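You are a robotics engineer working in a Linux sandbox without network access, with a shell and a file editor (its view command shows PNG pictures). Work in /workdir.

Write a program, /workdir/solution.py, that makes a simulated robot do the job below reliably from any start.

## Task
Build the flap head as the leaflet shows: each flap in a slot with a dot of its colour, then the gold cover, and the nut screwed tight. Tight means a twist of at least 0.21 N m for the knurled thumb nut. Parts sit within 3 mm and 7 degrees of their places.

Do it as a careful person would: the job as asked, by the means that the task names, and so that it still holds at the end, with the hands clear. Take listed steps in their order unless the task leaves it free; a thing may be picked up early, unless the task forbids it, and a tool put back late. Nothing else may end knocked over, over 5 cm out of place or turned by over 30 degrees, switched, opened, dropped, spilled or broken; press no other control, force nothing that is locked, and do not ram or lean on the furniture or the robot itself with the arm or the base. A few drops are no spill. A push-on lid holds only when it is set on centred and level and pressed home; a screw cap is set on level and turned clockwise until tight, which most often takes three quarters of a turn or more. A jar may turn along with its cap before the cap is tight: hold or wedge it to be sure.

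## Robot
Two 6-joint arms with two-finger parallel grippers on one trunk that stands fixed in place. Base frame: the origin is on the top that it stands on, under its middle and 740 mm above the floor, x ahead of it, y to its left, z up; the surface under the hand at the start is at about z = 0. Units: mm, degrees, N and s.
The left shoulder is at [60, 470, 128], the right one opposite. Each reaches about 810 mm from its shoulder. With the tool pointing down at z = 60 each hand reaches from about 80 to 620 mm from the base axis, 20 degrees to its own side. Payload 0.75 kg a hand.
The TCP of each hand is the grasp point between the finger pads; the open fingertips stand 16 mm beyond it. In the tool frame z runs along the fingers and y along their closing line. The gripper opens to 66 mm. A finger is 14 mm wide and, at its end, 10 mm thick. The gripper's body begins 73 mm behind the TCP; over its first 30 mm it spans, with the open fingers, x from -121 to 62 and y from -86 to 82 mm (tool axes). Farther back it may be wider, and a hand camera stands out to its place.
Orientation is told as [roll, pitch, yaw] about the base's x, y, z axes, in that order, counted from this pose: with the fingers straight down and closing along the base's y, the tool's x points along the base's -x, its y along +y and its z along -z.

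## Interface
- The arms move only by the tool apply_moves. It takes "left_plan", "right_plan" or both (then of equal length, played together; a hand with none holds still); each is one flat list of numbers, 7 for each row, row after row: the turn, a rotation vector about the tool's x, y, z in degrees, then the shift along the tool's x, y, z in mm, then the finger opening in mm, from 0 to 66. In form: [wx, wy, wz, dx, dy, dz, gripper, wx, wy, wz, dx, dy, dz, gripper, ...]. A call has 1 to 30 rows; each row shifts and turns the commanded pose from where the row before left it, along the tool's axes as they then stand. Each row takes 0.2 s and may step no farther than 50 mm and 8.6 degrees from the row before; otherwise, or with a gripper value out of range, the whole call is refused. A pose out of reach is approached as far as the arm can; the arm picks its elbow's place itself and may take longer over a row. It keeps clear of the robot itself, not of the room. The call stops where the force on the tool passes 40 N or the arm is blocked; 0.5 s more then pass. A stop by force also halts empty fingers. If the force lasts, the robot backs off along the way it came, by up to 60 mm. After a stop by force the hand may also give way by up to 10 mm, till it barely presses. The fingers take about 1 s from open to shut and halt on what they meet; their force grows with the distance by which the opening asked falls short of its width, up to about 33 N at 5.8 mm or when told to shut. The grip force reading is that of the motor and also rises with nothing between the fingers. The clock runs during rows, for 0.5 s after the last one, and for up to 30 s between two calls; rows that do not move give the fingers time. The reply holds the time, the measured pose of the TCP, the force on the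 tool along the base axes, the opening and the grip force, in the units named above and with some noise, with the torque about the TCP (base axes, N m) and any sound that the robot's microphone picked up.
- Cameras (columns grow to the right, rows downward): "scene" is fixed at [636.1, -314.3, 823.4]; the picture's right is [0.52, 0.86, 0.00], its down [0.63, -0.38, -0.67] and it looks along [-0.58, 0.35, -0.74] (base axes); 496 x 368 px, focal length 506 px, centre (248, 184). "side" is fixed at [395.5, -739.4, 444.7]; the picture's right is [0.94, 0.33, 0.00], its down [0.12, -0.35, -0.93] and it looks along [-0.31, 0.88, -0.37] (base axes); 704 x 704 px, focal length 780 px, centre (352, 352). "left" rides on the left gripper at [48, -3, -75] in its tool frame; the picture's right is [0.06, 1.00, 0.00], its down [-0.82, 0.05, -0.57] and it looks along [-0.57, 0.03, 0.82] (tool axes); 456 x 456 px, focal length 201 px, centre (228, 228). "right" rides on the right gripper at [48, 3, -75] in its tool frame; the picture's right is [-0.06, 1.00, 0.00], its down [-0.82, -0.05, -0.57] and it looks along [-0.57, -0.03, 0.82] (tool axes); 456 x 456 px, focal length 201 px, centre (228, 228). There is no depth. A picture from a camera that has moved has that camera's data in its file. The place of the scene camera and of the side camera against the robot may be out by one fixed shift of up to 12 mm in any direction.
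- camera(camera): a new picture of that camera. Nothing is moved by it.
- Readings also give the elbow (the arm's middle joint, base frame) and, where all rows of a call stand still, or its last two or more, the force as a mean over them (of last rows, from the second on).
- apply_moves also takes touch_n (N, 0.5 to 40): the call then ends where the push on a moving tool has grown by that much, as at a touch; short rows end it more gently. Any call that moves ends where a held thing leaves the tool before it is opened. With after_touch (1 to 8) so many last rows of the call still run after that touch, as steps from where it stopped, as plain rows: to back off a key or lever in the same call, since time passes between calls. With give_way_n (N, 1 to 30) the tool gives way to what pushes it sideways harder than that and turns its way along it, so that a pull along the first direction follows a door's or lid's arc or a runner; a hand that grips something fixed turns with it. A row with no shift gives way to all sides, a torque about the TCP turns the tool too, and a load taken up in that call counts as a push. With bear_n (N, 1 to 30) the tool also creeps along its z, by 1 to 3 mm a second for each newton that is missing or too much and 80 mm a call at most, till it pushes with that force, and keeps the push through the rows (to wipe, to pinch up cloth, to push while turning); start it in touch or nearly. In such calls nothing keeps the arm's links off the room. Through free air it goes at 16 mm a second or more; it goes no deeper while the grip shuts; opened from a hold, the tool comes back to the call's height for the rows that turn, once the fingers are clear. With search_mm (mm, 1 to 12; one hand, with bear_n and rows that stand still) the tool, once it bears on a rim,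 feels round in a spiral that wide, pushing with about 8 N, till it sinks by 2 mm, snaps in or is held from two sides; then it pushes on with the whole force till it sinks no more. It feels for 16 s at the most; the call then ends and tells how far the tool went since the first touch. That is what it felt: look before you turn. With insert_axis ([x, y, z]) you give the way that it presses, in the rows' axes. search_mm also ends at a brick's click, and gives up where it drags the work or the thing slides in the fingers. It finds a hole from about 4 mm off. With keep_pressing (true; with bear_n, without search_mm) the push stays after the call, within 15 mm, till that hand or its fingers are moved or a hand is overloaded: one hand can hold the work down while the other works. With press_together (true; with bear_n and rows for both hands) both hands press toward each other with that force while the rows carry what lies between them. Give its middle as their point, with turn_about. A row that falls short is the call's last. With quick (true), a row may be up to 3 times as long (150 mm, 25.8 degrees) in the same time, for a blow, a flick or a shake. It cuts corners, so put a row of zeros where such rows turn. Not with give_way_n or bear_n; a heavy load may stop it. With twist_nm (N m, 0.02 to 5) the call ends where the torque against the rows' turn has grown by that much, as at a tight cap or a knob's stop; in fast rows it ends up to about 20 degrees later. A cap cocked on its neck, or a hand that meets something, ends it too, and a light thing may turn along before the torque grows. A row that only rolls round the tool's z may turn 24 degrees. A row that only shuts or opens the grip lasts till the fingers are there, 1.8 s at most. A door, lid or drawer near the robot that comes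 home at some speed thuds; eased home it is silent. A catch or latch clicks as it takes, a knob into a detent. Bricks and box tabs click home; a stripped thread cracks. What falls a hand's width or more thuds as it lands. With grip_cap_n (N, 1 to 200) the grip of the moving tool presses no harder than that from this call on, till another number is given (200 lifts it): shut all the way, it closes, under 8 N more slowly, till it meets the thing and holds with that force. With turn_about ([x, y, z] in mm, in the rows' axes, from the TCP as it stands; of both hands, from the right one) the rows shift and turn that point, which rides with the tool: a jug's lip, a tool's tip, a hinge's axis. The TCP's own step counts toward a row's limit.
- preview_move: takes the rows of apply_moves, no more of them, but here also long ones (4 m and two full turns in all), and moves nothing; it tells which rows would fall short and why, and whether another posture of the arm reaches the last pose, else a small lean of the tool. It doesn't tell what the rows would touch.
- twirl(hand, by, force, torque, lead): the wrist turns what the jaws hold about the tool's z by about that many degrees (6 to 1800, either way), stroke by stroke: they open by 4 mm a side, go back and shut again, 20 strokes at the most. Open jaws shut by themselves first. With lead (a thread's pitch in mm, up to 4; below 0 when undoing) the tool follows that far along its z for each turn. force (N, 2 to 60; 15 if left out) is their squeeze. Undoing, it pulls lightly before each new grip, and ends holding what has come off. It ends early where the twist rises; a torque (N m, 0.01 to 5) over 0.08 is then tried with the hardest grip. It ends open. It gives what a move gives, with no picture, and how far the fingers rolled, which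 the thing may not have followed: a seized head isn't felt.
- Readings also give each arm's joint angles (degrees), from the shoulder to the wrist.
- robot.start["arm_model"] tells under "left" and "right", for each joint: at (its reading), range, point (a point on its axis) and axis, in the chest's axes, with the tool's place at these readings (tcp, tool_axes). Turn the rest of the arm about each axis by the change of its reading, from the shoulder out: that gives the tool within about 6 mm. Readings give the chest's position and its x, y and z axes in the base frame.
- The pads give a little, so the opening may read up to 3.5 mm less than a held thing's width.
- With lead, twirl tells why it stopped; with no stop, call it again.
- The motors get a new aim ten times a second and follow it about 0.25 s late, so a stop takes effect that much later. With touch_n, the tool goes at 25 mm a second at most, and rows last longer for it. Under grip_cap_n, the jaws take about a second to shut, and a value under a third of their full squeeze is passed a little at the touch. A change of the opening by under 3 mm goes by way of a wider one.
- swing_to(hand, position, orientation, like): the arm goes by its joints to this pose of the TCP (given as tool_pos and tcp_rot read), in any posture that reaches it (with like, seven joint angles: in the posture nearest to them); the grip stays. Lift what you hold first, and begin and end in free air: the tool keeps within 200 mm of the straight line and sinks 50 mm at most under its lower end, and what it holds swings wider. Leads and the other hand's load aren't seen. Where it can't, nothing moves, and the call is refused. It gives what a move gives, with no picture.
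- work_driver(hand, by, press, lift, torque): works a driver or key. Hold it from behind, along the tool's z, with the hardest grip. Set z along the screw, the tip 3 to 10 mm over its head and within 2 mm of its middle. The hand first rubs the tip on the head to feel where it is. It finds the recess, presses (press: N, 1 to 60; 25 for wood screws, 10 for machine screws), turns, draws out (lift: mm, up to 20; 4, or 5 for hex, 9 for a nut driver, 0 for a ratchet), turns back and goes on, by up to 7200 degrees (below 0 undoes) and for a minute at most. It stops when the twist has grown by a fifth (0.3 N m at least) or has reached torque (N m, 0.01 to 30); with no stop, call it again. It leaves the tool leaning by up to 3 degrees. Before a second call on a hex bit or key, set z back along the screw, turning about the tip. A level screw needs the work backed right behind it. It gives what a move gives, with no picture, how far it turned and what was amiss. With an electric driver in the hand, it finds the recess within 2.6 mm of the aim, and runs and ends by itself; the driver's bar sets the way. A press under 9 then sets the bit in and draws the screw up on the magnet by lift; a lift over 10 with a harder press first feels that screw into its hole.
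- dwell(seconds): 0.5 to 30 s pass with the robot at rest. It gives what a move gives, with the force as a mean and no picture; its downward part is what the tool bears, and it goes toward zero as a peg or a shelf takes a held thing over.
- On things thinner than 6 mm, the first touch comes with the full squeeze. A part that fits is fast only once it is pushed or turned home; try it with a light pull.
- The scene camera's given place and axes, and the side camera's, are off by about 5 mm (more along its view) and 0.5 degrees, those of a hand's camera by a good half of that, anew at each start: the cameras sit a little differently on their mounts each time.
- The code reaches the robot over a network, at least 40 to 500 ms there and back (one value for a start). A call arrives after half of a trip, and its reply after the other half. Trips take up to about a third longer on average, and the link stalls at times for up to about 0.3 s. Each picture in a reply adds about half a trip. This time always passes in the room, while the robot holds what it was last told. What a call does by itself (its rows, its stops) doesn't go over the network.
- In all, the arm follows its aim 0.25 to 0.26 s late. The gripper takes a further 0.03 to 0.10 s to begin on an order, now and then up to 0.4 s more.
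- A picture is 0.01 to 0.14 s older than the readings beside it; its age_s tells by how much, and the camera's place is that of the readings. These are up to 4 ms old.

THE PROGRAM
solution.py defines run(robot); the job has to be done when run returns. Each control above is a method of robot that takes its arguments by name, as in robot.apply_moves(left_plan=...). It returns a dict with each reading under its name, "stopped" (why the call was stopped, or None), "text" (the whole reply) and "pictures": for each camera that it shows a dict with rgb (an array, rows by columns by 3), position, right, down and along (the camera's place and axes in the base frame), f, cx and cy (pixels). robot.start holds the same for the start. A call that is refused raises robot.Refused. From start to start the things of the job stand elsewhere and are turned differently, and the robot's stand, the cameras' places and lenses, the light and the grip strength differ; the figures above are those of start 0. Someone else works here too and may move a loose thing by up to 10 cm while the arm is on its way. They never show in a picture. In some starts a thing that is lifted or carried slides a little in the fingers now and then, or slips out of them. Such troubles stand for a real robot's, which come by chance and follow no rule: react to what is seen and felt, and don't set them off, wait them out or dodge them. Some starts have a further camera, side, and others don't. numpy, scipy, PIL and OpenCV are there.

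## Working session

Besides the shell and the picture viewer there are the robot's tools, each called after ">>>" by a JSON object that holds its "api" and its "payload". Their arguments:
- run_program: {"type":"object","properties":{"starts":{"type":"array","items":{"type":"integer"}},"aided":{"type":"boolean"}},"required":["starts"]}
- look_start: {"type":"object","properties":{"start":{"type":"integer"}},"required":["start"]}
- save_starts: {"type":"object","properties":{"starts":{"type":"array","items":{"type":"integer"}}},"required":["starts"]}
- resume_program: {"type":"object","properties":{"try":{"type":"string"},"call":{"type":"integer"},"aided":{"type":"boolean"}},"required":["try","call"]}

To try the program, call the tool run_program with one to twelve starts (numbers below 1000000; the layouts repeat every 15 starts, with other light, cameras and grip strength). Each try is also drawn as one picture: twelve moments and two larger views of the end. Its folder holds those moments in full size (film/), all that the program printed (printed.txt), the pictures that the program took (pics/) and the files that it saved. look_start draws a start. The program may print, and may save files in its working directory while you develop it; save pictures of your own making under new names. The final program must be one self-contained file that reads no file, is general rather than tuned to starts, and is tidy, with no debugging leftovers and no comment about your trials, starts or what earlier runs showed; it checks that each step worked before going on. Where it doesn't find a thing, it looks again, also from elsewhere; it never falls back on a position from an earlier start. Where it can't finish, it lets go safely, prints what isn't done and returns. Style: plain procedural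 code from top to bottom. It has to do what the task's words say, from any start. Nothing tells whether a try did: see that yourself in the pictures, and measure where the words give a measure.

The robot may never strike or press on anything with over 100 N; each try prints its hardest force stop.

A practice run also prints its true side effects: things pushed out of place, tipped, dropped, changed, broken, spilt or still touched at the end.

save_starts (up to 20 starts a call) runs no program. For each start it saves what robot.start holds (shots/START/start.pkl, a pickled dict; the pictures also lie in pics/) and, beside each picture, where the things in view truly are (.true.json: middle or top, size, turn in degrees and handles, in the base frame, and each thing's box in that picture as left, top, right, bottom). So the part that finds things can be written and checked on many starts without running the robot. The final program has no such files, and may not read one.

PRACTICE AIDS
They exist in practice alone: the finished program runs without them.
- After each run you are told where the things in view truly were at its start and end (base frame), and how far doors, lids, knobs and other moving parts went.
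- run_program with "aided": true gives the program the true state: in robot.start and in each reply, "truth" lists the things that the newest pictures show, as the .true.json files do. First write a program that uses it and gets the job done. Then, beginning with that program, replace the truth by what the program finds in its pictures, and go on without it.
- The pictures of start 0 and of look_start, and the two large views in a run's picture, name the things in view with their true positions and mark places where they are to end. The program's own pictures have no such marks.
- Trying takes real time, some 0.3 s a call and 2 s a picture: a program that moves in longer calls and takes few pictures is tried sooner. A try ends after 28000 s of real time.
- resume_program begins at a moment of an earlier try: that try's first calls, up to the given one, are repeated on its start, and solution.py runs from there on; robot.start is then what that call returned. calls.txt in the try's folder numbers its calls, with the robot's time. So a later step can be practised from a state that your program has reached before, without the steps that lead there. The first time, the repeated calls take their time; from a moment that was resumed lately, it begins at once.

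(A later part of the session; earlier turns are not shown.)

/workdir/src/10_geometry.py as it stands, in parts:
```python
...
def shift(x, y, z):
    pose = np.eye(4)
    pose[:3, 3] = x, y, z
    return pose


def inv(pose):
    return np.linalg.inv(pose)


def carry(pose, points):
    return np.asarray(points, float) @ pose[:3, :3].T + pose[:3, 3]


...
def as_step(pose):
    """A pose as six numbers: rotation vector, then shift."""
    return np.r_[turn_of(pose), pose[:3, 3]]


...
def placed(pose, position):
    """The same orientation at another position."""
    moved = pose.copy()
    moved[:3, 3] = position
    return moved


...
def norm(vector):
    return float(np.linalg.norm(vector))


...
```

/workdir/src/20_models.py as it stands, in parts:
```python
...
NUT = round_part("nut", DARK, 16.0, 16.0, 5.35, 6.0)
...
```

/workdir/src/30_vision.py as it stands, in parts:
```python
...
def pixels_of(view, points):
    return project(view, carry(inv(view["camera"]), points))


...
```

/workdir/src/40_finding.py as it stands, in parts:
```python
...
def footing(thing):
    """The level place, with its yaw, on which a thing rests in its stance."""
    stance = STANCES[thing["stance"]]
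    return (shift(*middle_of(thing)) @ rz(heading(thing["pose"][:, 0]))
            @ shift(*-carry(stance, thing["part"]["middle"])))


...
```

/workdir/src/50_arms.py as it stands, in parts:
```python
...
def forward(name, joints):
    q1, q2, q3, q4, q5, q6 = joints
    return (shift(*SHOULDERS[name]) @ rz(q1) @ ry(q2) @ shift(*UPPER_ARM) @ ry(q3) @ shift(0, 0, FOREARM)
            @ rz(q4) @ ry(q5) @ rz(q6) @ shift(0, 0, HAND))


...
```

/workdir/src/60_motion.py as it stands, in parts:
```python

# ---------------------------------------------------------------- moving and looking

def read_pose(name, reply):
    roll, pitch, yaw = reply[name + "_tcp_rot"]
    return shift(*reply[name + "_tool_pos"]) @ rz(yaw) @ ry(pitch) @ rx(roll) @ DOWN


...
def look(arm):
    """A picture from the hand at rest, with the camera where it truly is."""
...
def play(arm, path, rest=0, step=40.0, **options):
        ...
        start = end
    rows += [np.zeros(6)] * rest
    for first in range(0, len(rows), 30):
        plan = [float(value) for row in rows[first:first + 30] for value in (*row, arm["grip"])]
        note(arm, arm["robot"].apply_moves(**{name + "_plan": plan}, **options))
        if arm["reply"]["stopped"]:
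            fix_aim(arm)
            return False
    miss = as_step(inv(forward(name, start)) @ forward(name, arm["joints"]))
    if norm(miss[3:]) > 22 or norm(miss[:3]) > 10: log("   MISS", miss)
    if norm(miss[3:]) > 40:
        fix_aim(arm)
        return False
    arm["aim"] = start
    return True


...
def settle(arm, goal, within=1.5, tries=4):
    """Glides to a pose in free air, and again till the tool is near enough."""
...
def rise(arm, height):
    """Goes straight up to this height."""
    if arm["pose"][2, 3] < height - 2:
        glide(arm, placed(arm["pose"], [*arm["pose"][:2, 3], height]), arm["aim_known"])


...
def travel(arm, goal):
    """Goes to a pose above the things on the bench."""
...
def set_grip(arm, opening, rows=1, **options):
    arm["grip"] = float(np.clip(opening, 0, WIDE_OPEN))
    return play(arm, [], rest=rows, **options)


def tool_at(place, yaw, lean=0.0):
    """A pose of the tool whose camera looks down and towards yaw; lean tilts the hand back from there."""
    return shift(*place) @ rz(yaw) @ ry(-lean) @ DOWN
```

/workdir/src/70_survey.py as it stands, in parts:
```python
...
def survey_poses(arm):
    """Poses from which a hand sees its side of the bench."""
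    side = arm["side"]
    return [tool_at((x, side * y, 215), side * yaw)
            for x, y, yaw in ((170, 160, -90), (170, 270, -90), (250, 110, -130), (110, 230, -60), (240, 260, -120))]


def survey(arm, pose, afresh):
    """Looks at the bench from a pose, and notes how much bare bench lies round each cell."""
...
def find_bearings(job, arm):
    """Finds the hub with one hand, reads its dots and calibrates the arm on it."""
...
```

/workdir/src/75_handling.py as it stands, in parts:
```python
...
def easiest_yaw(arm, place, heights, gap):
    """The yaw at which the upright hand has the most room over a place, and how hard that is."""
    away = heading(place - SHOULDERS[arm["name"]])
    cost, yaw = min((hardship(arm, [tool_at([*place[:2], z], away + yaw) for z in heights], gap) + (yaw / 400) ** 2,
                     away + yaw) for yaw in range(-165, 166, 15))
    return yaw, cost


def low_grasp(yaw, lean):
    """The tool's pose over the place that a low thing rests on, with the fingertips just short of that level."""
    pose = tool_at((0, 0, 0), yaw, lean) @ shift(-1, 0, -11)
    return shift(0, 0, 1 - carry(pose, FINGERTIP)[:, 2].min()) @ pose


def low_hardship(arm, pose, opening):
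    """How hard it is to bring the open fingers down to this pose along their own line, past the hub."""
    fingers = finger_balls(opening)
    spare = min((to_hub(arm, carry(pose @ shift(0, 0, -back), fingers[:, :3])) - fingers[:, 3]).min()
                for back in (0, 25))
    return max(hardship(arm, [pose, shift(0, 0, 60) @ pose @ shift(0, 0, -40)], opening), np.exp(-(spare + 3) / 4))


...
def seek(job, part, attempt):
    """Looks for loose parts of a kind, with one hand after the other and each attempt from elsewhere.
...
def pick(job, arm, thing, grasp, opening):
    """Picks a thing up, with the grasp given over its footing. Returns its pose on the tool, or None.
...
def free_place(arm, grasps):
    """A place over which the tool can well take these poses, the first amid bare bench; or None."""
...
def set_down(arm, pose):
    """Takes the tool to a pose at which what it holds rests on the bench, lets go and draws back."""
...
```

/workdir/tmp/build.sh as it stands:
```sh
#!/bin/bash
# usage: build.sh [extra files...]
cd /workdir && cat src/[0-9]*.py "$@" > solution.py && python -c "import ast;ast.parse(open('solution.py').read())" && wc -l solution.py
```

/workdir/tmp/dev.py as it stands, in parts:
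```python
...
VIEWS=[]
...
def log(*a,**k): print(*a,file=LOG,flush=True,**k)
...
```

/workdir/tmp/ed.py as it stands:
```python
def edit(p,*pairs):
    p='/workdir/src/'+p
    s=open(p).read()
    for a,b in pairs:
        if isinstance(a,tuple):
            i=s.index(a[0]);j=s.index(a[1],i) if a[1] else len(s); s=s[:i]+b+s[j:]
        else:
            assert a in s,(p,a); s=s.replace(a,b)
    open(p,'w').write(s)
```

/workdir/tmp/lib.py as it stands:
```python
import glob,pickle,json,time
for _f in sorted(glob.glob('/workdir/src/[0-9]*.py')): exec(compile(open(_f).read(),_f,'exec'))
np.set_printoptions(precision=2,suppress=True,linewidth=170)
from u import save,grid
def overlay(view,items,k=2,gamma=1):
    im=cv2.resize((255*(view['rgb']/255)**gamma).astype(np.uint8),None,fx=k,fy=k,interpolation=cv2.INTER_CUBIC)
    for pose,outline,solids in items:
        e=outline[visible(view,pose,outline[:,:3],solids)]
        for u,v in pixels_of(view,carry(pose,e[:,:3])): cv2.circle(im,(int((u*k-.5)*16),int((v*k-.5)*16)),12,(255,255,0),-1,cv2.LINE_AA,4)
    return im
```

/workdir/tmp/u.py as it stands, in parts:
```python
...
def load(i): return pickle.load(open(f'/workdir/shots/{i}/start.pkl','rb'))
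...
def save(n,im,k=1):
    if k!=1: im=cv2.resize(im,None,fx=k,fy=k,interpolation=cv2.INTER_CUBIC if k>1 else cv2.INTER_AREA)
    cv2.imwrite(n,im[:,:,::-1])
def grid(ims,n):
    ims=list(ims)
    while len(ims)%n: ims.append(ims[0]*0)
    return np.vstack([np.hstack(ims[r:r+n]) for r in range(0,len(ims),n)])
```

```bash
cd /workdir; ls shots | head -3; ls runs | wc -l; cat > tmp/n1.py <<'E'
import glob,re,numpy as np
np.set_printoptions(precision=1,suppress=True,linewidth=170)
def vec(s): return np.array([float(x) for x in re.search(r'\[([^\]]*)\]',s).group(1).split()])
for f in sorted(glob.glob('runs/0[23]*/log.txt')):
    L=open(f).read().split('\n')
    idx=[i for i,l in enumerate(L) if l.strip().startswith('turned') and L[i-1].strip().startswith(('land','MISS')) and any(x.strip().startswith('land') for x in L[i-4:i])]
    for i in idx:
        land=[x for x in L[i-4:i] if x.strip().startswith('land')][-1]
        T=[];j=i
        while not L[j].strip().startswith('stroke') and j<len(L)-1:
            if L[j].strip().startswith('turned'): T.append(vec(L[j]))
            j+=1
        if j>=len(L)-1: continue
        s=vec(L[j]); 
        g=[x for x in L[:i] if x.strip().startswith('gap')][-1]
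        print(f[5:-8],'land',vec(land),land.split(']')[1].split()[-1],'first',T[0]-[*s[:2],0],'last',T[-1]-[*s[:2],0],'pickz',round(float(g.split()[-1]),1),'grip',g.split()[2],'OFF' if 'OFF' in L[j-1] else '',L[j].split(']')[1].split()[0])
E
python tmp/n1.py
```

```text
0
1
10
107Traceback (most recent call last):
  File "/workdir/tmp/n1.py", line 16, in <module>
    print(f[5:-8],'land',vec(land),land.split(']')[1].split()[-1],'first',T[0]-[*s[:2],0],'last',T[-1]-[*s[:2],0],'pickz',round(float(g.split()[-1]),1),'grip',g.split()[2],'OFF' if 'OFF' in L[j-1] else '',L[j].split(']')[1].split()[0])
                                                                                                                                ~~~~~^^^^^^^^^^^^^^^
ValueError: could not convert string to float: '-0.49]'
```

```bash
cd /workdir; sed -i "s/runs\/0\[23\]\*\/log.txt')/runs\/02[7-9]*\/log.txt')+glob.glob('runs\/03*\/log.txt')/" tmp/n1.py; python tmp/n1.py; for f in runs/033_start*/log.txt; do grep MISS $f | python -c "
import sys,re,numpy as np
a=np.array([[float(x) for x in re.search(r'\[([^\]]*)\]',l).group(1).split()] for l in sys.stdin]);n=np.linalg.norm(a[:,3:],axis=1) if len(a) else [0];print(len(a),np.sort(n)[-4:].round(1))"; done
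```

```text
027_start24 land [-0.3  0.4 -6.3] 9.9 first [ -1.5  -0.9 109.5] last [ -1.4   3.2 108.7] pickz 15.8 grip 33.1  30.9
027_start55 land [-1.   0.3 -6.6] 7.5 first [ -3.7  -1.8 115.7] last [ -2.    4.7 114.8] pickz 22.3 grip 32.9  31.0
028_start7 land [-0.  -0.2 -4.5] 9.2 first [  0.5   0.7 110.4] last [ -0.   -0.3 109.2] pickz 16.6 grip 33.0  30.5
029_start9 land [-0.7 -0.5 -7.6] 4.8 first [ -1.4  -1.6 109.4] last [ -1.2   3.2 109. ] pickz 15.7 grip 20.7  31.1
030_start60 land [ 0.2  0.1 -6.5] 7.9 first [ -1.7  -3.7 115.8] last [ -6.5   1.7 115.2] pickz 22.6 grip 32.3 OFF 30.7
030_start61 land [-0.1  0.4 -5.2] 12.1 first [ -1.8  -4.8 116.6] last [ -7.9   1.3 115.5] pickz 23.3 grip 29.8 OFF 31.0
030_start63 land [-0.9  0.3 -5.2] 9.7 first [ -0.4  -1.3 108.7] last [ -0.6   0.2 107.8] pickz 15.2 grip 32.8  30.1
030_start64 land [-0.6  0.1 -5.7] 11.9 first [ -0.2   0.8 109.4] last [  0.2   0.9 108.8] pickz 15.7 grip 33.2  31.0
030_start65 land [-0.3 -0.  -6.7] 6.3 first [ -0.5  -0.5 109. ] last [ -0.7   0.3 108.5] pickz 15.5 grip 27.6  30.9
030_start66 land [-0.8  0.  -5.8] 9.6 first [ -0.2   0.4 108.1] last [ -0.4   2.5 107.2] pickz 15.8 grip 33.1  30.9
030_start67 land [-0.1 -0.4 -5.3] 8.9 first [  0.8   1.3 108.8] last [  1.    1.4 108.5] pickz 15.3 grip 32.9  30.9
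030_start68 land [-1.  -0.2 -6.2] 8.4 first [ -1.2  -1.7 108.5] last [ -1.8   2.7 107.2] pickz 14.8 grip 23.0  31.0
030_start69 land [-0.3 -0.6 -4.1] 11.0 first [ -1.7  -2.9 114.2] last [ -1.8   2.9 113.1] pickz 21.1 grip 20.0  31.0
030_start70 land [-1.2 -0.1 -8.8] 2.9 first [ -1.5  -0.7 110.3] last [ -0.5   2.6 109.4] pickz 16.2 grip 32.8  30.9
030_start71 land [-0.2  0.6 -5.2] 10.2 first [ -0.2  -1.  111.9] last [ -0.5   1.2 110.6] pickz 18.9 grip 26.3  30.8
031_start67 land [ 0.3 -0.3 -5.2] 10.3 first [  1.3   1.6 110.7] last [  1.4   0.9 109.8] pickz 17.5 grip 33.0  31.0
032_start4 land [-0.7  0.6 -5.4] 10.1 first [ -0.5  -0.7 110.1] last [ -0.3  -1.1 109.2] pickz 16.2 grip 32.9  31.3
032_start7 land [ 0.3 -0.6 -4.9] 12.1 first [ -0.4  -0.  112.9] last [  0.    0.8 112.3] pickz 19.0 grip 32.6  30.9
033_start1 land [-0.2 -0.8 -6.4] 8.1 first [  0.3   0.9 110.8] last [  0.    2.5 110. ] pickz 17.0 grip 32.6  30.9
033_start12 land [-0.6  0.6 -5.5] 9.8 first [  0.4   1.4 111.3] last [  0.    3.  110.2] pickz 18.4 grip 32.9  30.8
033_start2 land [ 0.6 -2.  -5.6] 7.7 first [  2.8  -7.9 114.5] last [ -0.1  -6.3 115.3] pickz 16.3 grip 23.3 OFF 9.5
033_start9 land [-0.6 -0.6 -7.9] 7.5 first [ -1.2  -1.9 111.6] last [ -1.3   1.6 111.1] pickz 17.9 grip 20.9  31.1
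28 [28.7 29.  29.3 32.2]
29 [27.2 27.3 27.5 30. ]
29 [26.2 26.6 27.1 27.3]
15 [27.3 28.6 28.8 29.2]
```

```bash
cd /workdir; head -3 runs/033_start2/calls.txt | cut -c1-200; awk '$0 ~ /12[5-9][0-9]\.[0-9]* ?s|13[0-3][0-9]\.[0-9]* ?s/' runs/033_start2/calls.txt | cut -c1-130 | head -50; cat tmp/x8.py; sed -n 1,40p tmp/xlib.py
```

```text
1 1.7 s swing_to
2 5.0 s apply_moves
3 6.3 s dwell
714 1250.2 s camera
715 1252.1 s apply_moves
716 1253.6 s apply_moves
717 1254.9 s dwell
718 1255.2 s camera
719 1256.9 s apply_moves
720 1259.2 s apply_moves
721 1261.6 s apply_moves
722 1263.1 s apply_moves
723 1265.0 s apply_moves
724 1266.3 s dwell
725 1266.6 s camera
726 1283.0 s apply_moves
727 1284.3 s dwell
728 1284.7 s camera
729 1302.7 s apply_moves
730 1304.3 s apply_moves
731 1305.6 s dwell
732 1306.0 s camera
733 1307.9 s apply_moves
734 1309.2 s dwell
735 1309.6 s camera
736 1311.4 s apply_moves
737 1312.9 s apply_moves
738 1314.4 s apply_moves
739 1315.8 s apply_moves
740 1317.2 s dwell
741 1317.5 s camera
742 1318.8 s apply_moves
743 1319.8 s swing_to
744 1321.3 s apply_moves
745 1323.5 s apply_moves
746 1324.9 s dwell
747 1325.2 s camera
748 1329.7 s apply_moves
749 1331.1 s dwell
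750 1331.4 s camera
751 1334.3 s apply_moves
752 1335.6 s dwell
753 1336.0 s camera

# forced drops, for practice only
DROPS={'flap':[],'cover':[0,1,2,3],'nut':[0,1]}
COUNT={'flap':0,'cover':0,'nut':0}
RNG=[None]
def maybe_drop(arm,kind,target):
    if RNG[0] is None: RNG[0]=np.random.default_rng(int(abs(arm['robot'].start['left_tool_pos'][0]*10+arm['hub'][0,3]*1000)))
    n=COUNT[kind];COUNT[kind]+=1
    if n not in DROPS[kind]: return
    f=RNG[0].uniform(.3,1.0)
    p=arm['pose'][:3,3]+f*(target-arm['pose'][:3,3]);p[2]=arm['pose'][2,3]+f*18
    travel(arm,placed(arm['pose'],p))
    log('DROP',kind,round(f,2),arm['pose'][:3,3])
    set_grip(arm,WIDE_OPEN if kind!='flap' else 25,3);set_grip(arm,0,3)
_insert_flap=insert_flap
def insert_flap(job,arm,part,held,slot):
    maybe_drop(arm,'flap',carry(arm['hub']@seat(slot),[30,0,0]))
    return _insert_flap(job,arm,part,held,slot)
_over_stud=over_stud
def over_stud(job,arm,part,held,depth):
    maybe_drop(arm,part['name'],arm['hub'][:3,3]+(arm['pose'][:3,3]-arm['hub'][:3,3])/norm(arm['pose'][:2,3]-arm['hub'][:2,3])*35)
    return _over_stud(job,arm,part,held,depth)
import pickle, numpy as np, cv2
from scipy.spatial.transform import Rotation as Rot
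np.set_printoptions(precision=2,suppress=True,linewidth=170)
D0=np.diag([-1.,1,-1])
def R_of(rpy): return Rot.from_euler('xyz',rpy,degrees=True).as_matrix()@D0
def pose(r,h): return np.array(r[h+'_tool_pos'],float),R_of(r[h+'_tcp_rot'])
def rv(R): return Rot.from_matrix(R).as_rotvec(degrees=True)
def Rv(w): return Rot.from_rotvec(w,degrees=True).as_matrix()
LOG=[]
def log(tag,r,**k):
    LOG.append((tag,r,k)); return r
def rows_to(p0,R0,p1,R1,g,step=25,astep=7):
    w=rv(R0.T@R1); n=int(max(1,np.ceil(np.linalg.norm(p1-p0)/step),np.ceil(np.linalg.norm(w)/astep)))
    out=[];R=R0
    for i in range(n):
        out.append([*(w/n),*(R.T@(p1-p0)/n),g]); R=R@Rv(w/n)
    return out
def show(tag,r,h,cmd=None):
    p,R=pose(r,h)
    s=f"{tag} t={r['clock']} p={p} rpy={r[h+'_tcp_rot']} q={r[h+'_joint angles']} F={r[h+'_ft_force']} T={r[h+'_ft_torque']} gap={r[h+'_finger_gap']} gf={r[h+'_grasp_force']} st={r['stopped']} pics={list(r.get('pictures',{}))}"
    if cmd is not None: s+=f" err={p-cmd[0]} {rv(R@cmd[1].T)}"
    print(s)
def Rz(a):
    c,s=np.cos(np.radians(a)),np.sin(np.radians(a));return np.array([[c,-s,0],[s,c,0],[0,0,1.]])
def Ry(a):
    c,s=np.cos(np.radians(a)),np.sin(np.radians(a));return np.array([[c,0,s],[0,1.,0],[-s,0,c]])
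def Rx(a):
    c,s=np.cos(np.radians(a)),np.sin(np.radians(a));return np.array([[1.,0,0],[0,c,-s],[0,s,c]])
SH={'right':np.array([60,-470,128.]),'left':np.array([60,470,128.])}
SG={'right':1,'left':-1}
UA=np.array([59.55,0,300.]);FA=300.;TL=199.8
def fk(h,q):
    q=np.asarray(q,float)
    A=Rz(q[0]);B=A@Ry(q[1]+q[2]);R=B@Rz(q[3])@Ry(q[4])@Rz(q[5])
    return SH[h]+A@Ry(q[1])@UA+B[:,2]*FA+R[:,2]*TL,R
def ik(h,p,R,near=None):
    w=p-R[:,2]*TL-SH[h];q1=np.degrees(np.arctan2(w[1],w[0]));r=np.hypot(w[0],w[1]);d=np.linalg.norm(w);L=np.linalg.norm(UA)
    c=(d*d-L*L-FA*FA)/(2*L*FA)
    if abs(c)>1: return None
    e=np.arccos(c);a=np.arctan2(r,w[2])-np.arctan2(FA*np.sin(e),L+FA*np.cos(e));o=np.arctan2(UA[0],UA[2])
```

```bash
cd /workdir; cat > tmp/x10.py <<'E'

import pickle
def log(*a): print(*a)
def run(robot):
    r=robot.dwell(seconds=0.5)
    out=[]
    out.append(robot.camera(camera='left')['pictures']['left']['rgb'])
    robot.apply_moves(left_plan=[0,-8,0,4,0,-2,66]*6+[0,0,0,0,0,0,66],turn_about=[0,0,35])
    out.append(robot.camera(camera='left')['pictures']['left']['rgb'])
    robot.apply_moves(left_plan=[0,8,0,-4,0,2,66]*6+[0,8,0,-2,0,0,66]*3,turn_about=[0,0,35])
    out.append(robot.camera(camera='left')['pictures']['left']['rgb'])
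    cv2.imwrite('nut_views.png',np.hstack(out)[...,::-1])
E
tmp/build.sh tmp/x10.py
```

```text
1847 solution.py
```

>>> {"api": "resume_program", "payload": {"try": "033_start2", "call": 735}}

```text
start 2: the program ran to its end; ended at 1307 s after 6 calls; force stops 0; side effects: none; picture: runs/034_start2/film.png
truly, at the start (base frame, mm): red abrasive flap middle [63.0, -186.0, 26.0], turned -169.0 degrees; green abrasive flap middle [135.0, -219.0, 26.0], turned -169.0 degrees; blue abrasive flap middle [0.0, -198.0, 26.0], turned -169.0 degrees; red abrasive flap middle [118.0, -129.0, 26.0], turned -169.0 degrees; green abrasive flap middle [55.0, -141.0, 26.0], turned -169.0 degrees; blue abrasive flap middle [72.0, -231.0, 26.0], turned -169.0 degrees; red abrasive flap middle [9.0, -243.0, 26.0], turned -169.0 degrees; green abrasive flap middle [-8.0, -153.0, 26.0], turned -169.0 degrees; blue abrasive flap middle [126.0, -174.0, 26.0], turned -169.0 degrees; gold cover disc middle [261.0, 134.0, 5.0], turned 55.0 degrees; knurled thumb nut middle [136.0, 215.0, 8.0], turned 60.0 degrees; sample clevis pin middle [155.0, 630.0, 38.0], turned 110.0 degrees; black pin block middle [155.0, 630.0, 9.0], turned 86.0 degrees; new element middle [215.0, -630.0, 15.0], turned 90.0 degrees
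truly, at the end (base frame, mm): red abrasive flap middle [198.0, 20.0, 57.0], turned 0.0 degrees; green abrasive flap middle [188.0, 48.0, 57.0], turned 40.0 degrees; blue abrasive flap middle [188.0, -8.0, 57.0], turned -40.0 degrees; red abrasive flap middle [133.0, 58.0, 57.0], turned 120.0 degrees; green abrasive flap middle [37.0, 82.0, 6.0], turned -20.0 degrees; blue abrasive flap middle [162.0, 63.0, 57.0], turned 80.0 degrees; red abrasive flap middle [133.0, -18.0, 57.0], turned -120.0 degrees; green abrasive flap middle [162.0, -23.0, 57.0], turned -80.0 degrees; blue abrasive flap middle [114.0, 5.0, 57.0], turned -160.0 degrees; gold cover disc middle [151.0, -14.0, 80.0], turned 74.0 degrees; knurled thumb nut middle [87.0, 227.0, 8.0], turned 61.0 degrees; new element middle [215.0, -630.0, 15.0], turned 90.0 degrees; cream flap holder middle [64.0, -187.0, 8.0], turned 101.0 degrees; sample clevis pin middle [155.0, 630.0, 38.0], turned 110.0 degrees; black pin block middle [155.0, 630.0, 9.0], turned 86.0 degrees
```

```bash
cd /workdir/tmp; cat > e1.py <<'E'
from ed import edit
edit('60_motion.py',
 ('''    miss = as_step(inv(forward(name, start)) @ forward(name, arm["joints"]))
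    if norm(miss[3:]) > 22 or norm(miss[:3]) > 10: log("   MISS", miss)
    if norm(miss[3:]) > 40:
''','''    if norm((forward(name, start) - forward(name, arm["joints"]))[:3, 3]) > ASTRAY:
        log("   ASTRAY")
'''),
 ('''# ---------------------------------------------------------------- moving and looking

''','''# ---------------------------------------------------------------- moving and looking

ASTRAY = 60.0  # farther from its aim than sag and friction can leave the tool


'''))
E
python e1.py
cat > x11.py <<'E'

def quarter(arm,held,depth):
    centre=carry(held,[0,0,11])
    foot=placed(inv(tool_at((0,0,0),0,-42)),centre)@shift(0,0,-depth)
    rise(arm,125)
    place=free_place(arm,[inv(foot),tool_at((0,0,16),0,48)@shift(-1,0,-11)])
    set_down(arm,place@inv(foot))
    return place,place@inv(foot)@held
def tour(arm,pose,tag):
    for p in survey_poses(arm):
        v=survey(arm,p,False);VIEWS[v['n']]['fits'].append((tag,pose,NUT['outline'],NUT['solids']))
def near(arm,goal,pose,tag):
    way=-goal[:3,2]
    travel(arm,shift(*(50*way*[1,1,0]+[0,0,85]))@goal)
    for back,within in ((50,8),(26,3),(0,1.5)):
        settle(arm,shift(*(back*way))@goal,within);v=look(arm);VIEWS[v['n']]['fits'].append((tag,pose,NUT['outline'],NUT['solids']))
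def build(job):
    for arm in job['arms']: find_bearings(job,arm)
    arm,nuts=seek(job,NUT,0);thing=nuts[0]
    hard,grasp=min(((low_hardship(arm,footing(thing)@low_grasp(y,48),48),low_grasp(y,48)) for y in range(0,360,15)),key=lambda o:o[0])
    log('hard',hard)
    held=pick(job,arm,thing,grasp,48)
    place,pose=quarter(arm,held,16)
    tour(arm,pose,'edge')
    arm['grip']=48
    near(arm,place@tool_at((0,0,16),0,48)@shift(-1,0,-11),pose,'edge')
    held=inv(arm['pose'])@pose
    set_grip(arm,0,2);log('gap',arm['gap'])
    place,pose=quarter(arm,held,5)
    tour(arm,pose,'inverted')
    arm['grip']=48
    yaw=easiest_yaw(arm,place[:3,3],(20,100),48)[0]
    near(arm,shift(*place[:3,3])@low_grasp(yaw,0),pose,'inverted')
    rise(arm,125);set_grip(arm,66)
E
cd ..; tmp/build.sh tmp/dev.py tmp/x11.py
```

```text
1905 solution.py
```

>>> {"api": "run_program", "payload": {"starts": [2,4,7,12,10,13]}}

```text
start 2: the program ran to its end; ended at 281 s after 149 calls; force stops 1, the hardest at 62 N; side effects: none; picture: runs/035_start2/film.png
truly, at the start (base frame, mm): red abrasive flap middle [63.0, -186.0, 26.0], turned -169.0 degrees; green abrasive flap middle [135.0, -219.0, 26.0], turned -169.0 degrees; blue abrasive flap middle [0.0, -198.0, 26.0], turned -169.0 degrees; red abrasive flap middle [118.0, -129.0, 26.0], turned -169.0 degrees; green abrasive flap middle [55.0, -141.0, 26.0], turned -169.0 degrees; blue abrasive flap middle [72.0, -231.0, 26.0], turned -169.0 degrees; red abrasive flap middle [9.0, -243.0, 26.0], turned -169.0 degrees; green abrasive flap middle [-8.0, -153.0, 26.0], turned -169.0 degrees; blue abrasive flap middle [126.0, -174.0, 26.0], turned -169.0 degrees; gold cover disc middle [261.0, 134.0, 5.0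], turned 55.0 degrees; knurled thumb nut middle [136.0, 215.0, 8.0], turned 60.0 degrees; sample clevis pin middle [155.0, 630.0, 38.0], turned 110.0 degrees; black pin block middle [155.0, 630.0, 9.0], turned 86.0 degrees; new element middle [215.0, -630.0, 15.0], turned 90.0 degrees
truly, at the end (base frame, mm): red abrasive flap middle [63.0, -186.0, 26.0], turned -169.0 degrees; green abrasive flap middle [135.0, -219.0, 26.0], turned -169.0 degrees; blue abrasive flap middle [0.0, -198.0, 26.0], turned -169.0 degrees; red abrasive flap middle [118.0, -129.0, 26.0], turned -169.0 degrees; green abrasive flap middle [55.0, -141.0, 26.0], turned -169.0 degrees; blue abrasive flap middle [72.0, -231.0, 26.0], turned -169.0 degrees; red abrasive flap middle [9.0, -243.0, 26.0], turned -169.0 degrees; green abrasive flap middle [-8.0, -153.0, 26.0], turned -169.0 degrees; blue abrasive flap middle [126.0, -174.0, 26.0], turned -169.0 degrees; gold cover disc middle [261.0, 134.0, 5.0], turned 55.0 degrees; knurled thumb nut middle [36.0, 172.0, 8.0], turned 142.0 degrees; new element middle [215.0, -630.0, 15.0], turned 90.0 degrees; sample clevis pin middle [155.0, 630.0, 38.0], turned 110.0 degrees; black pin block middle [155.0, 630.0, 9.0], turned 86.0 degrees; cream flap holder middle [63.0, -186.0, 8.0], turned 101.0 degrees
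Not done: 9 of the flaps, the cover, the nut.

start 4: the program ran to its end; ended at 301 s after 155 calls; force stops 0; side effects: flap nut on the floor; picture: runs/035_start4/film.png
truly, at the start (base frame, mm): red abrasive flap middle [101.0, -148.0, 26.0], turned -176.0 degrees; green abrasive flap middle [168.0, -190.0, 26.0], turned -176.0 degrees; blue abrasive flap middle [37.0, -152.0, 26.0], turned -176.0 degrees; red abrasive flap middle [162.0, -98.0, 26.0], turned -176.0 degrees; green abrasive flap middle [98.0, -102.0, 26.0], turned -176.0 degrees; blue abrasive flap middle [104.0, -194.0, 26.0], turned -176.0 degrees; red abrasive flap middle [40.0, -198.0, 26.0], turned -176.0 degrees; green abrasive flap middle [34.0, -106.0, 26.0], turned -176.0 degrees; blue abrasive flap middle [165.0, -144.0, 26.0], turned -176.0 degrees; gold cover disc middle [138.0, 202.0, 5.0], turned 96.0 degrees; knurled thumb nut middle [21.0, 212.0, 8.0], turned 109.0 degrees; new element middle [165.0, -580.0, 15.0], turned 90.0 degrees; cream flap holder middle [101.0, -148.0, 8.0], turned 94.0 degrees; sample clevis pin middle [105.0, 680.0, 38.0], turned 110.0 degrees
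truly, at the end (base frame, mm): red abrasive flap middle [101.0, -148.0, 26.0], turned -176.0 degrees; green abrasive flap middle [168.0, -190.0, 26.0], turned -176.0 degrees; blue abrasive flap middle [37.0, -152.0, 26.0], turned -176.0 degrees; red abrasive flap middle [162.0, -98.0, 26.0], turned -176.0 degrees; green abrasive flap middle [98.0, -102.0, 26.0], turned -176.0 degrees; blue abrasive flap middle [104.0, -194.0, 26.0], turned -176.0 degrees; red abrasive flap middle [40.0, -198.0, 26.0], turned -176.0 degrees; green abrasive flap middle [34.0, -106.0, 26.0], turned -176.0 degrees; blue abrasive flap middle [165.0, -144.0, 26.0], turned -176.0 degrees; gold cover disc middle [138.0, 202.0, 5.0], turned 96.0 degrees; knurled thumb nut middle [733.0, 1312.0, -725.0], turned -97.0 degrees; new element middle [165.0, -580.0, 15.0], turned 90.0 degrees; sample clevis pin middle [105.0, 680.0, 38.0], turned 110.0 degrees; cream flap holder middle [101.0, -148.0, 8.0], turned 94.0 degrees; black pin block middle [105.0, 680.0, 9.0], turned 86.0 degrees; clear filter bowl middle [135.0, -780.0, 92.0], turned 90.0 degrees
Not done: 9 of the flaps, the cover, the nut.

start 7: the program ran to its end; ended at 245 s after 144 calls; force stops 0; side effects: none; picture: runs/035_start7/film.png
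truly, at the start (base frame, mm): red abrasive flap middle [210.0, 151.0, 26.0], turned 15.0 degrees; green abrasive flap middle [137.0, 179.0, 26.0], turned 15.0 degrees; blue abrasive flap middle [272.0, 167.0, 26.0], turned 15.0 degrees; red abrasive flap middle [160.0, 90.0, 26.0], turned 15.0 degrees; green abrasive flap middle [222.0, 107.0, 26.0], turned 15.0 degrees; blue abrasive flap middle [199.0, 196.0, 26.0], turned 15.0 degrees; red abrasive flap middle [261.0, 212.0, 26.0], turned 15.0 degrees; green abrasive flap middle [284.0, 123.0, 26.0], turned 15.0 degrees; blue abrasive flap middle [149.0, 135.0, 26.0], turned 15.0 degrees; gold cover disc middle [3.0, -255.0, 5.0], turned -103.0 degrees; knurled thumb nut middle [146.0, -251.0, 8.0], turned -79.0 degrees; cream flap holder middle [210.0, 151.0, 8.0], turned -75.0 degrees; leaflet middle [488.0, -29.0, 133.0], turned -100.0 degrees
truly, at the end (base frame, mm): red abrasive flap middle [210.0, 151.0, 26.0], turned 15.0 degrees; green abrasive flap middle [137.0, 179.0, 26.0], turned 15.0 degrees; blue abrasive flap middle [272.0, 167.0, 26.0], turned 15.0 degrees; red abrasive flap middle [160.0, 90.0, 26.0], turned 15.0 degrees; green abrasive flap middle [222.0, 107.0, 26.0], turned 15.0 degrees; blue abrasive flap middle [199.0, 196.0, 26.0], turned 15.0 degrees; red abrasive flap middle [261.0, 212.0, 26.0], turned 15.0 degrees; green abrasive flap middle [284.0, 123.0, 26.0], turned 15.0 degrees; blue abrasive flap middle [149.0, 135.0, 26.0], turned 15.0 degrees; gold cover disc middle [3.0, -255.0, 5.0], turned -103.0 degrees; knurled thumb nut middle [157.0, -227.0, 8.0], turned 90.0 degrees; cream flap holder middle [210.0, 151.0, 8.0], turned -75.0 degrees; sample clevis pin middle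 [145.0, -680.0, 38.0], turned -70.0 degrees; black pin block middle [145.0, -680.0, 9.0], turned -94.0 degrees; leaflet middle [488.0, -29.0, 133.0], turned -100.0 degrees
Not done: 9 of the flaps, the cover, the nut.

start 12: the program ran to its end; ended at 271 s after 159 calls; force stops 0; side effects: none; picture: runs/035_start12/film.png
truly, at the start (base frame, mm): red abrasive flap middle [152.0, -162.0, 26.0], turned -167.0 degrees; green abrasive flap middle [225.0, -192.0, 26.0], turned -167.0 degrees; blue abrasive flap middle [90.0, -177.0, 26.0], turned -167.0 degrees; red abrasive flap middle [204.0, -102.0, 26.0], turned -167.0 degrees; green abrasive flap middle [142.0, -117.0, 26.0], turned -167.0 degrees; blue abrasive flap middle [163.0, -207.0, 26.0], turned -167.0 degrees; red abrasive flap middle [101.0, -221.0, 26.0], turned -167.0 degrees; green abrasive flap middle [79.0, -132.0, 26.0], turned -167.0 degrees; blue abrasive flap middle [215.0, -147.0, 26.0], turned -167.0 degrees; gold cover disc middle [238.0, 241.0, 5.0], turned 113.0 degrees; knurled thumb nut middle [123.0, 239.0, 8.0], turned 85.0 degrees; sample clevis pin middle [155.0, 630.0, 38.0], turned 110.0 degrees; new element middle [215.0, -630.0, 15.0], turned 90.0 degrees; black pin block middle [155.0, 630.0, 9.0], turned 86.0 degrees
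truly, at the end (base frame, mm): red abrasive flap middle [152.0, -162.0, 26.0], turned -167.0 degrees; green abrasive flap middle [225.0, -192.0, 26.0], turned -167.0 degrees; blue abrasive flap middle [90.0, -177.0, 26.0], turned -167.0 degrees; red abrasive flap middle [204.0, -102.0, 26.0], turned -167.0 degrees; green abrasive flap middle [142.0, -117.0, 26.0], turned -167.0 degrees; blue abrasive flap middle [163.0, -207.0, 26.0], turned -167.0 degrees; red abrasive flap middle [101.0, -221.0, 26.0], turned -167.0 degrees; green abrasive flap middle [79.0, -132.0, 26.0], turned -167.0 degrees; blue abrasive flap middle [215.0, -147.0, 26.0], turned -167.0 degrees; gold cover disc middle [238.0, 241.0, 5.0], turned 113.0 degrees; knurled thumb nut middle [116.0, 191.0, 8.0], turned -62.0 degrees; new element middle [215.0, -630.0, 15.0], turned 90.0 degrees; sample clevis pin middle [155.0, 630.0, 38.0], turned 110.0 degrees; black pin block middle [155.0, 630.0, 9.0], turned 86.0 degrees; cream flap holder middle [152.0, -162.0, 8.0], turned 103.0 degrees
Not done: 9 of the flaps, the cover, the nut.

start 10: the program ran to its end; ended at 263 s after 155 calls; force stops 0; side effects: none; picture: runs/035_start10/film.png
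truly, at the start (base frame, mm): red abrasive flap middle [76.0, -174.0, 26.0], turned -164.0 degrees; green abrasive flap middle [150.0, -201.0, 26.0], turned -164.0 degrees; blue abrasive flap middle [15.0, -192.0, 26.0], turned -164.0 degrees; red abrasive flap middle [125.0, -113.0, 26.0], turned -164.0 degrees; green abrasive flap middle [64.0, -130.0, 26.0], turned -164.0 degrees; blue abrasive flap middle [89.0, -218.0, 26.0], turned -164.0 degrees; red abrasive flap middle [27.0, -236.0, 26.0], turned -164.0 degrees; green abrasive flap middle [2.0, -147.0, 26.0], turned -164.0 degrees; blue abrasive flap middle [138.0, -157.0, 26.0], turned -164.0 degrees; gold cover disc middle [82.0, 301.0, 5.0], turned 118.0 degrees; knurled thumb nut middle [41.0, 171.0, 8.0], turned 96.0 degrees; sample clevis pin middle [105.0, 680.0, 38.0], turned 110.0 degrees; new element middle [165.0, -580.0, 15.0], turned 90.0 degrees; black pin block middle [105.0, 680.0, 9.0], turned 86.0 degrees
truly, at the end (base frame, mm): red abrasive flap middle [76.0, -174.0, 26.0], turned -164.0 degrees; green abrasive flap middle [150.0, -201.0, 26.0], turned -164.0 degrees; blue abrasive flap middle [15.0, -192.0, 26.0], turned -164.0 degrees; red abrasive flap middle [125.0, -113.0, 26.0], turned -164.0 degrees; green abrasive flap middle [64.0, -130.0, 26.0], turned -164.0 degrees; blue abrasive flap middle [89.0, -218.0, 26.0], turned -164.0 degrees; red abrasive flap middle [27.0, -236.0, 26.0], turned -164.0 degrees; green abrasive flap middle [2.0, -147.0, 26.0], turned -164.0 degrees; blue abrasive flap middle [138.0, -157.0, 26.0], turned -164.0 degrees; gold cover disc middle [82.0, 301.0, 5.0], turned 118.0 degrees; knurled thumb nut middle [199.0, 226.0, 8.0], turned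 122.0 degrees; new element middle [165.0, -580.0, 15.0], turned 90.0 degrees; cream flap holder middle [76.0, -174.0, 8.0], turned 106.0 degrees; sample clevis pin middle [105.0, 680.0, 38.0], turned 110.0 degrees; black pin block middle [105.0, 680.0, 9.0], turned 86.0 degrees
Not done: 9 of the flaps, the cover, the nut.

start 13: the program crashed; ended at 95 s after 40 calls; force stops 0; side effects: none; picture: runs/035_start13/film.png
truly, at the start (base frame, mm): red abrasive flap middle [72.0, -166.0, 26.0], turned 179.0 degrees; green abrasive flap middle [135.0, -214.0, 26.0], turned 179.0 degrees; blue abrasive flap middle [8.0, -165.0, 26.0], turned 179.0 degrees; red abrasive flap middle [137.0, -122.0, 26.0], turned 179.0 degrees; green abrasive flap middle [73.0, -120.0, 26.0], turned 179.0 degrees; blue abrasive flap middle [71.0, -212.0, 26.0], turned 179.0 degrees; red abrasive flap middle [7.0, -211.0, 26.0], turned 179.0 degrees; green abrasive flap middle [9.0, -119.0, 26.0], turned 179.0 degrees; blue abrasive flap middle [136.0, -168.0, 26.0], turned 179.0 degrees; gold cover disc middle [198.0, 146.0, 5.0], turned 117.0 degrees; knurled thumb nut middle [100.0, 206.0, 8.0], turned 76.0 degrees; sample clevis pin middle [155.0, 630.0, 38.0], turned 110.0 degrees; black pin block middle [155.0, 630.0, 9.0], turned 86.0 degrees; cream flap holder middle [73.0, -166.0, 8.0], turned 89.0 degrees
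truly, at the end (base frame, mm): red abrasive flap middle [72.0, -166.0, 26.0], turned 179.0 degrees; green abrasive flap middle [135.0, -214.0, 26.0], turned 179.0 degrees; blue abrasive flap middle [8.0, -165.0, 26.0], turned 179.0 degrees; red abrasive flap middle [137.0, -122.0, 26.0], turned 179.0 degrees; green abrasive flap middle [73.0, -120.0, 26.0], turned 179.0 degrees; blue abrasive flap middle [71.0, -212.0, 26.0], turned 179.0 degrees; red abrasive flap middle [7.0, -211.0, 26.0], turned 179.0 degrees; green abrasive flap middle [9.0, -119.0, 26.0], turned 179.0 degrees; blue abrasive flap middle [136.0, -168.0, 26.0], turned 179.0 degrees; gold cover disc middle [198.0, 146.0, 5.0], turned 117.0 degrees; knurled thumb nut middle [100.0, 206.0, 8.0], turned 76.0 degrees; cream flap holder middle [73.0, -166.0, 8.0], turned 89.0 degrees; leaflet middle [-181.0, -33.0, 133.0], turned 87.0 degrees; black pin block middle [155.0, 630.0, 9.0], turned 86.0 degrees
Traceback (most recent call last):
  File "solution.py", line 1870, in run
    try: _run(robot)
         ~~~~^^^^^^^
  File "solution.py", line 1828, in run
    build(job)
    ~~~~~^^^^^
  File "solution.py", line 1894, in build
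    place,pose=quarter(arm,held,16)
               ~~~~~~~^^^^^^^^^^^^^
  File "solution.py", line 1874, in quarter
    centre=carry(held,[0,0,11])
  File "solution.py", line 41, in carry
    return np.asarray(points, float) @ pose[:3, :3].T + pose[:3, 3]
                                       ~~~~^^^^^^^^
TypeError: 'NoneType' object is not subscriptable
```

```bash
cd /workdir; for s in 2 4 13; do echo == $s; sed -n '/seek nut/,$p' runs/035_start$s/log.txt | grep -v "lower" | cut -c1-200; done; cat > tmp/t1.py <<'E'
from lib import *
ims=[]
for s in (2,4,7,12,10):
    V=pickle.load(open(f'/workdir/runs/035_start{s}/views.pkl','rb'))
    W=[v for v in V if v['fits'] and v['fits'][-1][0] in('edge','inverted')]
    for v in [W[i] for i in (0,1,5,7,8,9,13,15)]:
        u,w=pixels_of(v,carry(v['fits'][-1][1],[0,0,8])).clip(50,406).astype(int)
        im=cv2.resize((255*(v['rgb'][w-50:w+50,u-50:u+50]/255)**.7).astype(np.uint8),None,fx=2.3,fy=2.3,interpolation=cv2.INTER_CUBIC);ims.append(im)
save('z.png',grid(ims,8))
E
cd tmp; python t1.py
```

```text
== 2
      [view 4 t=33]      [view 5 t=37]      [view 6 t=42]      [view 7 t=48]      [view 8 t=54]seek nut right []
      [view 9 t=71]seek nut right []
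      [view 10 t=90]seek nut left [('upright', 1.0, array([143.82, 212.35,  13.61]))]
hard 0.0881351869216447
      [view 11 t=107]   pick 0.87 [ 1.52  0.18  0.   -2.64  2.96 -2.6 ]
      [view 12 t=110]   pick 0.88 [ 0.22 -0.01  0.01  0.05  0.25 -0.28]
      [view 13 t=114]   pick 0.83 [ 0.17 -0.14  0.02  0.62 -0.05 -0.25]
   gap 30.4 22.7 [ 2.22  0.34  0.1   0.5  -0.59  0.81] 15.86366815842166
   free 43 0.6150630575378673
PUT DOWN [ 72.   180.    23.48]
      [view 14 t=147]      [view 15 t=151]      [view 16 t=155]      [view 17 t=159]      [view 18 t=164]      [view 19 t=172]      [view 20 t=176]      [view 21 t=181]gap 31.2
   free 155 1.1893117424073885
      [view 22 t=192]   free 155 1.1893117424073885
      [view 23 t=196]   free 155 1.1893117424073885
      [view 24 t=201]   free 155 1.1893117424073885
      [view 25 t=206]   free 156 1.1893117424073885
      [view 26 t=211]   free 157 1.1893117424073885
PUT DOWN [ 48.   180.    11.65]
   fix aim after: stopped in row 1 (left hand): the force on the tool passed its limit at 62 N (the readings are from after the stop); the commanded pose is now the measured one
      [view 27 t=242]      [view 28 t=246]      [view 29 t=250]      [view 30 t=255]      [view 31 t=259]      [view 32 t=265]      [view 33 t=269]      [view 34 t=272]
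== 4
      [view 4 t=34]      [view 5 t=39]      [view 6 t=45]      [view 7 t=51]      [view 8 t=57]seek nut right []
      [view 9 t=77]seek nut right []
      [view 10 t=92]seek nut left [('upright', 0.88, array([ 20.21, 209.09,  12.26]))]
hard 1.346305905738144
      [view 11 t=115]   pick 0.88 [ 0.04 -0.07  0.   -2.5   1.68 -2.38]
      [view 12 t=119]   pick 0.86 [ 0.08 -0.04 -0.    0.49  0.6  -0.29]
      [view 13 t=122]   pick 0.83 [-0.04 -0.15  0.    0.56  0.36 -0.14]
   gap 30.4 33.4 [-0.21 -0.3  -0.06  1.67  0.78  0.16] 16.21314734801578
   free 20 8.781744075116354
      [view 14 t=135]   free 37 0.9007020015653957
      [view 15 t=139]   free 84 0.22278041917753255
PUT DOWN [168.   276.    25.23]
      [view 16 t=169]      [view 17 t=173]      [view 18 t=177]      [view 19 t=182]      [view 20 t=187]      [view 21 t=194]      [view 22 t=197]      [view 23 t=201]gap 31.0
   fix aim after: stopped in row 7 (left hand): the held thing left the tool; the commanded pose is now the measured one
   free 96 1.197530679207155
      [view 24 t=214]   free 97 1.197530679207155
      [view 25 t=219]   free 97 1.197530679207155
      [view 26 t=223]   free 97 1.197530679207155
      [view 27 t=229]   free 97 1.197530679207155
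      [view 28 t=234]   free 97 1.197530679207155
PUT DOWN [240.   276.    11.64]
      [view 29 t=262]      [view 30 t=265]      [view 31 t=269]      [view 32 t=274]      [view 33 t=279]      [view 34 t=286]      [view 35 t=289]      [view 36 t=293]
== 13
      [view 4 t=28]      [view 5 t=32]      [view 6 t=36]      [view 7 t=41]      [view 8 t=44]seek nut right []
      [view 9 t=62]seek nut right [('upright', 0.71, array([158.32,   5.44,  11.58]))]
hard 202.04587920287204
      [view 10 t=82]   pick 0.4 [0. 0. 0. 0. 0. 0.]
```

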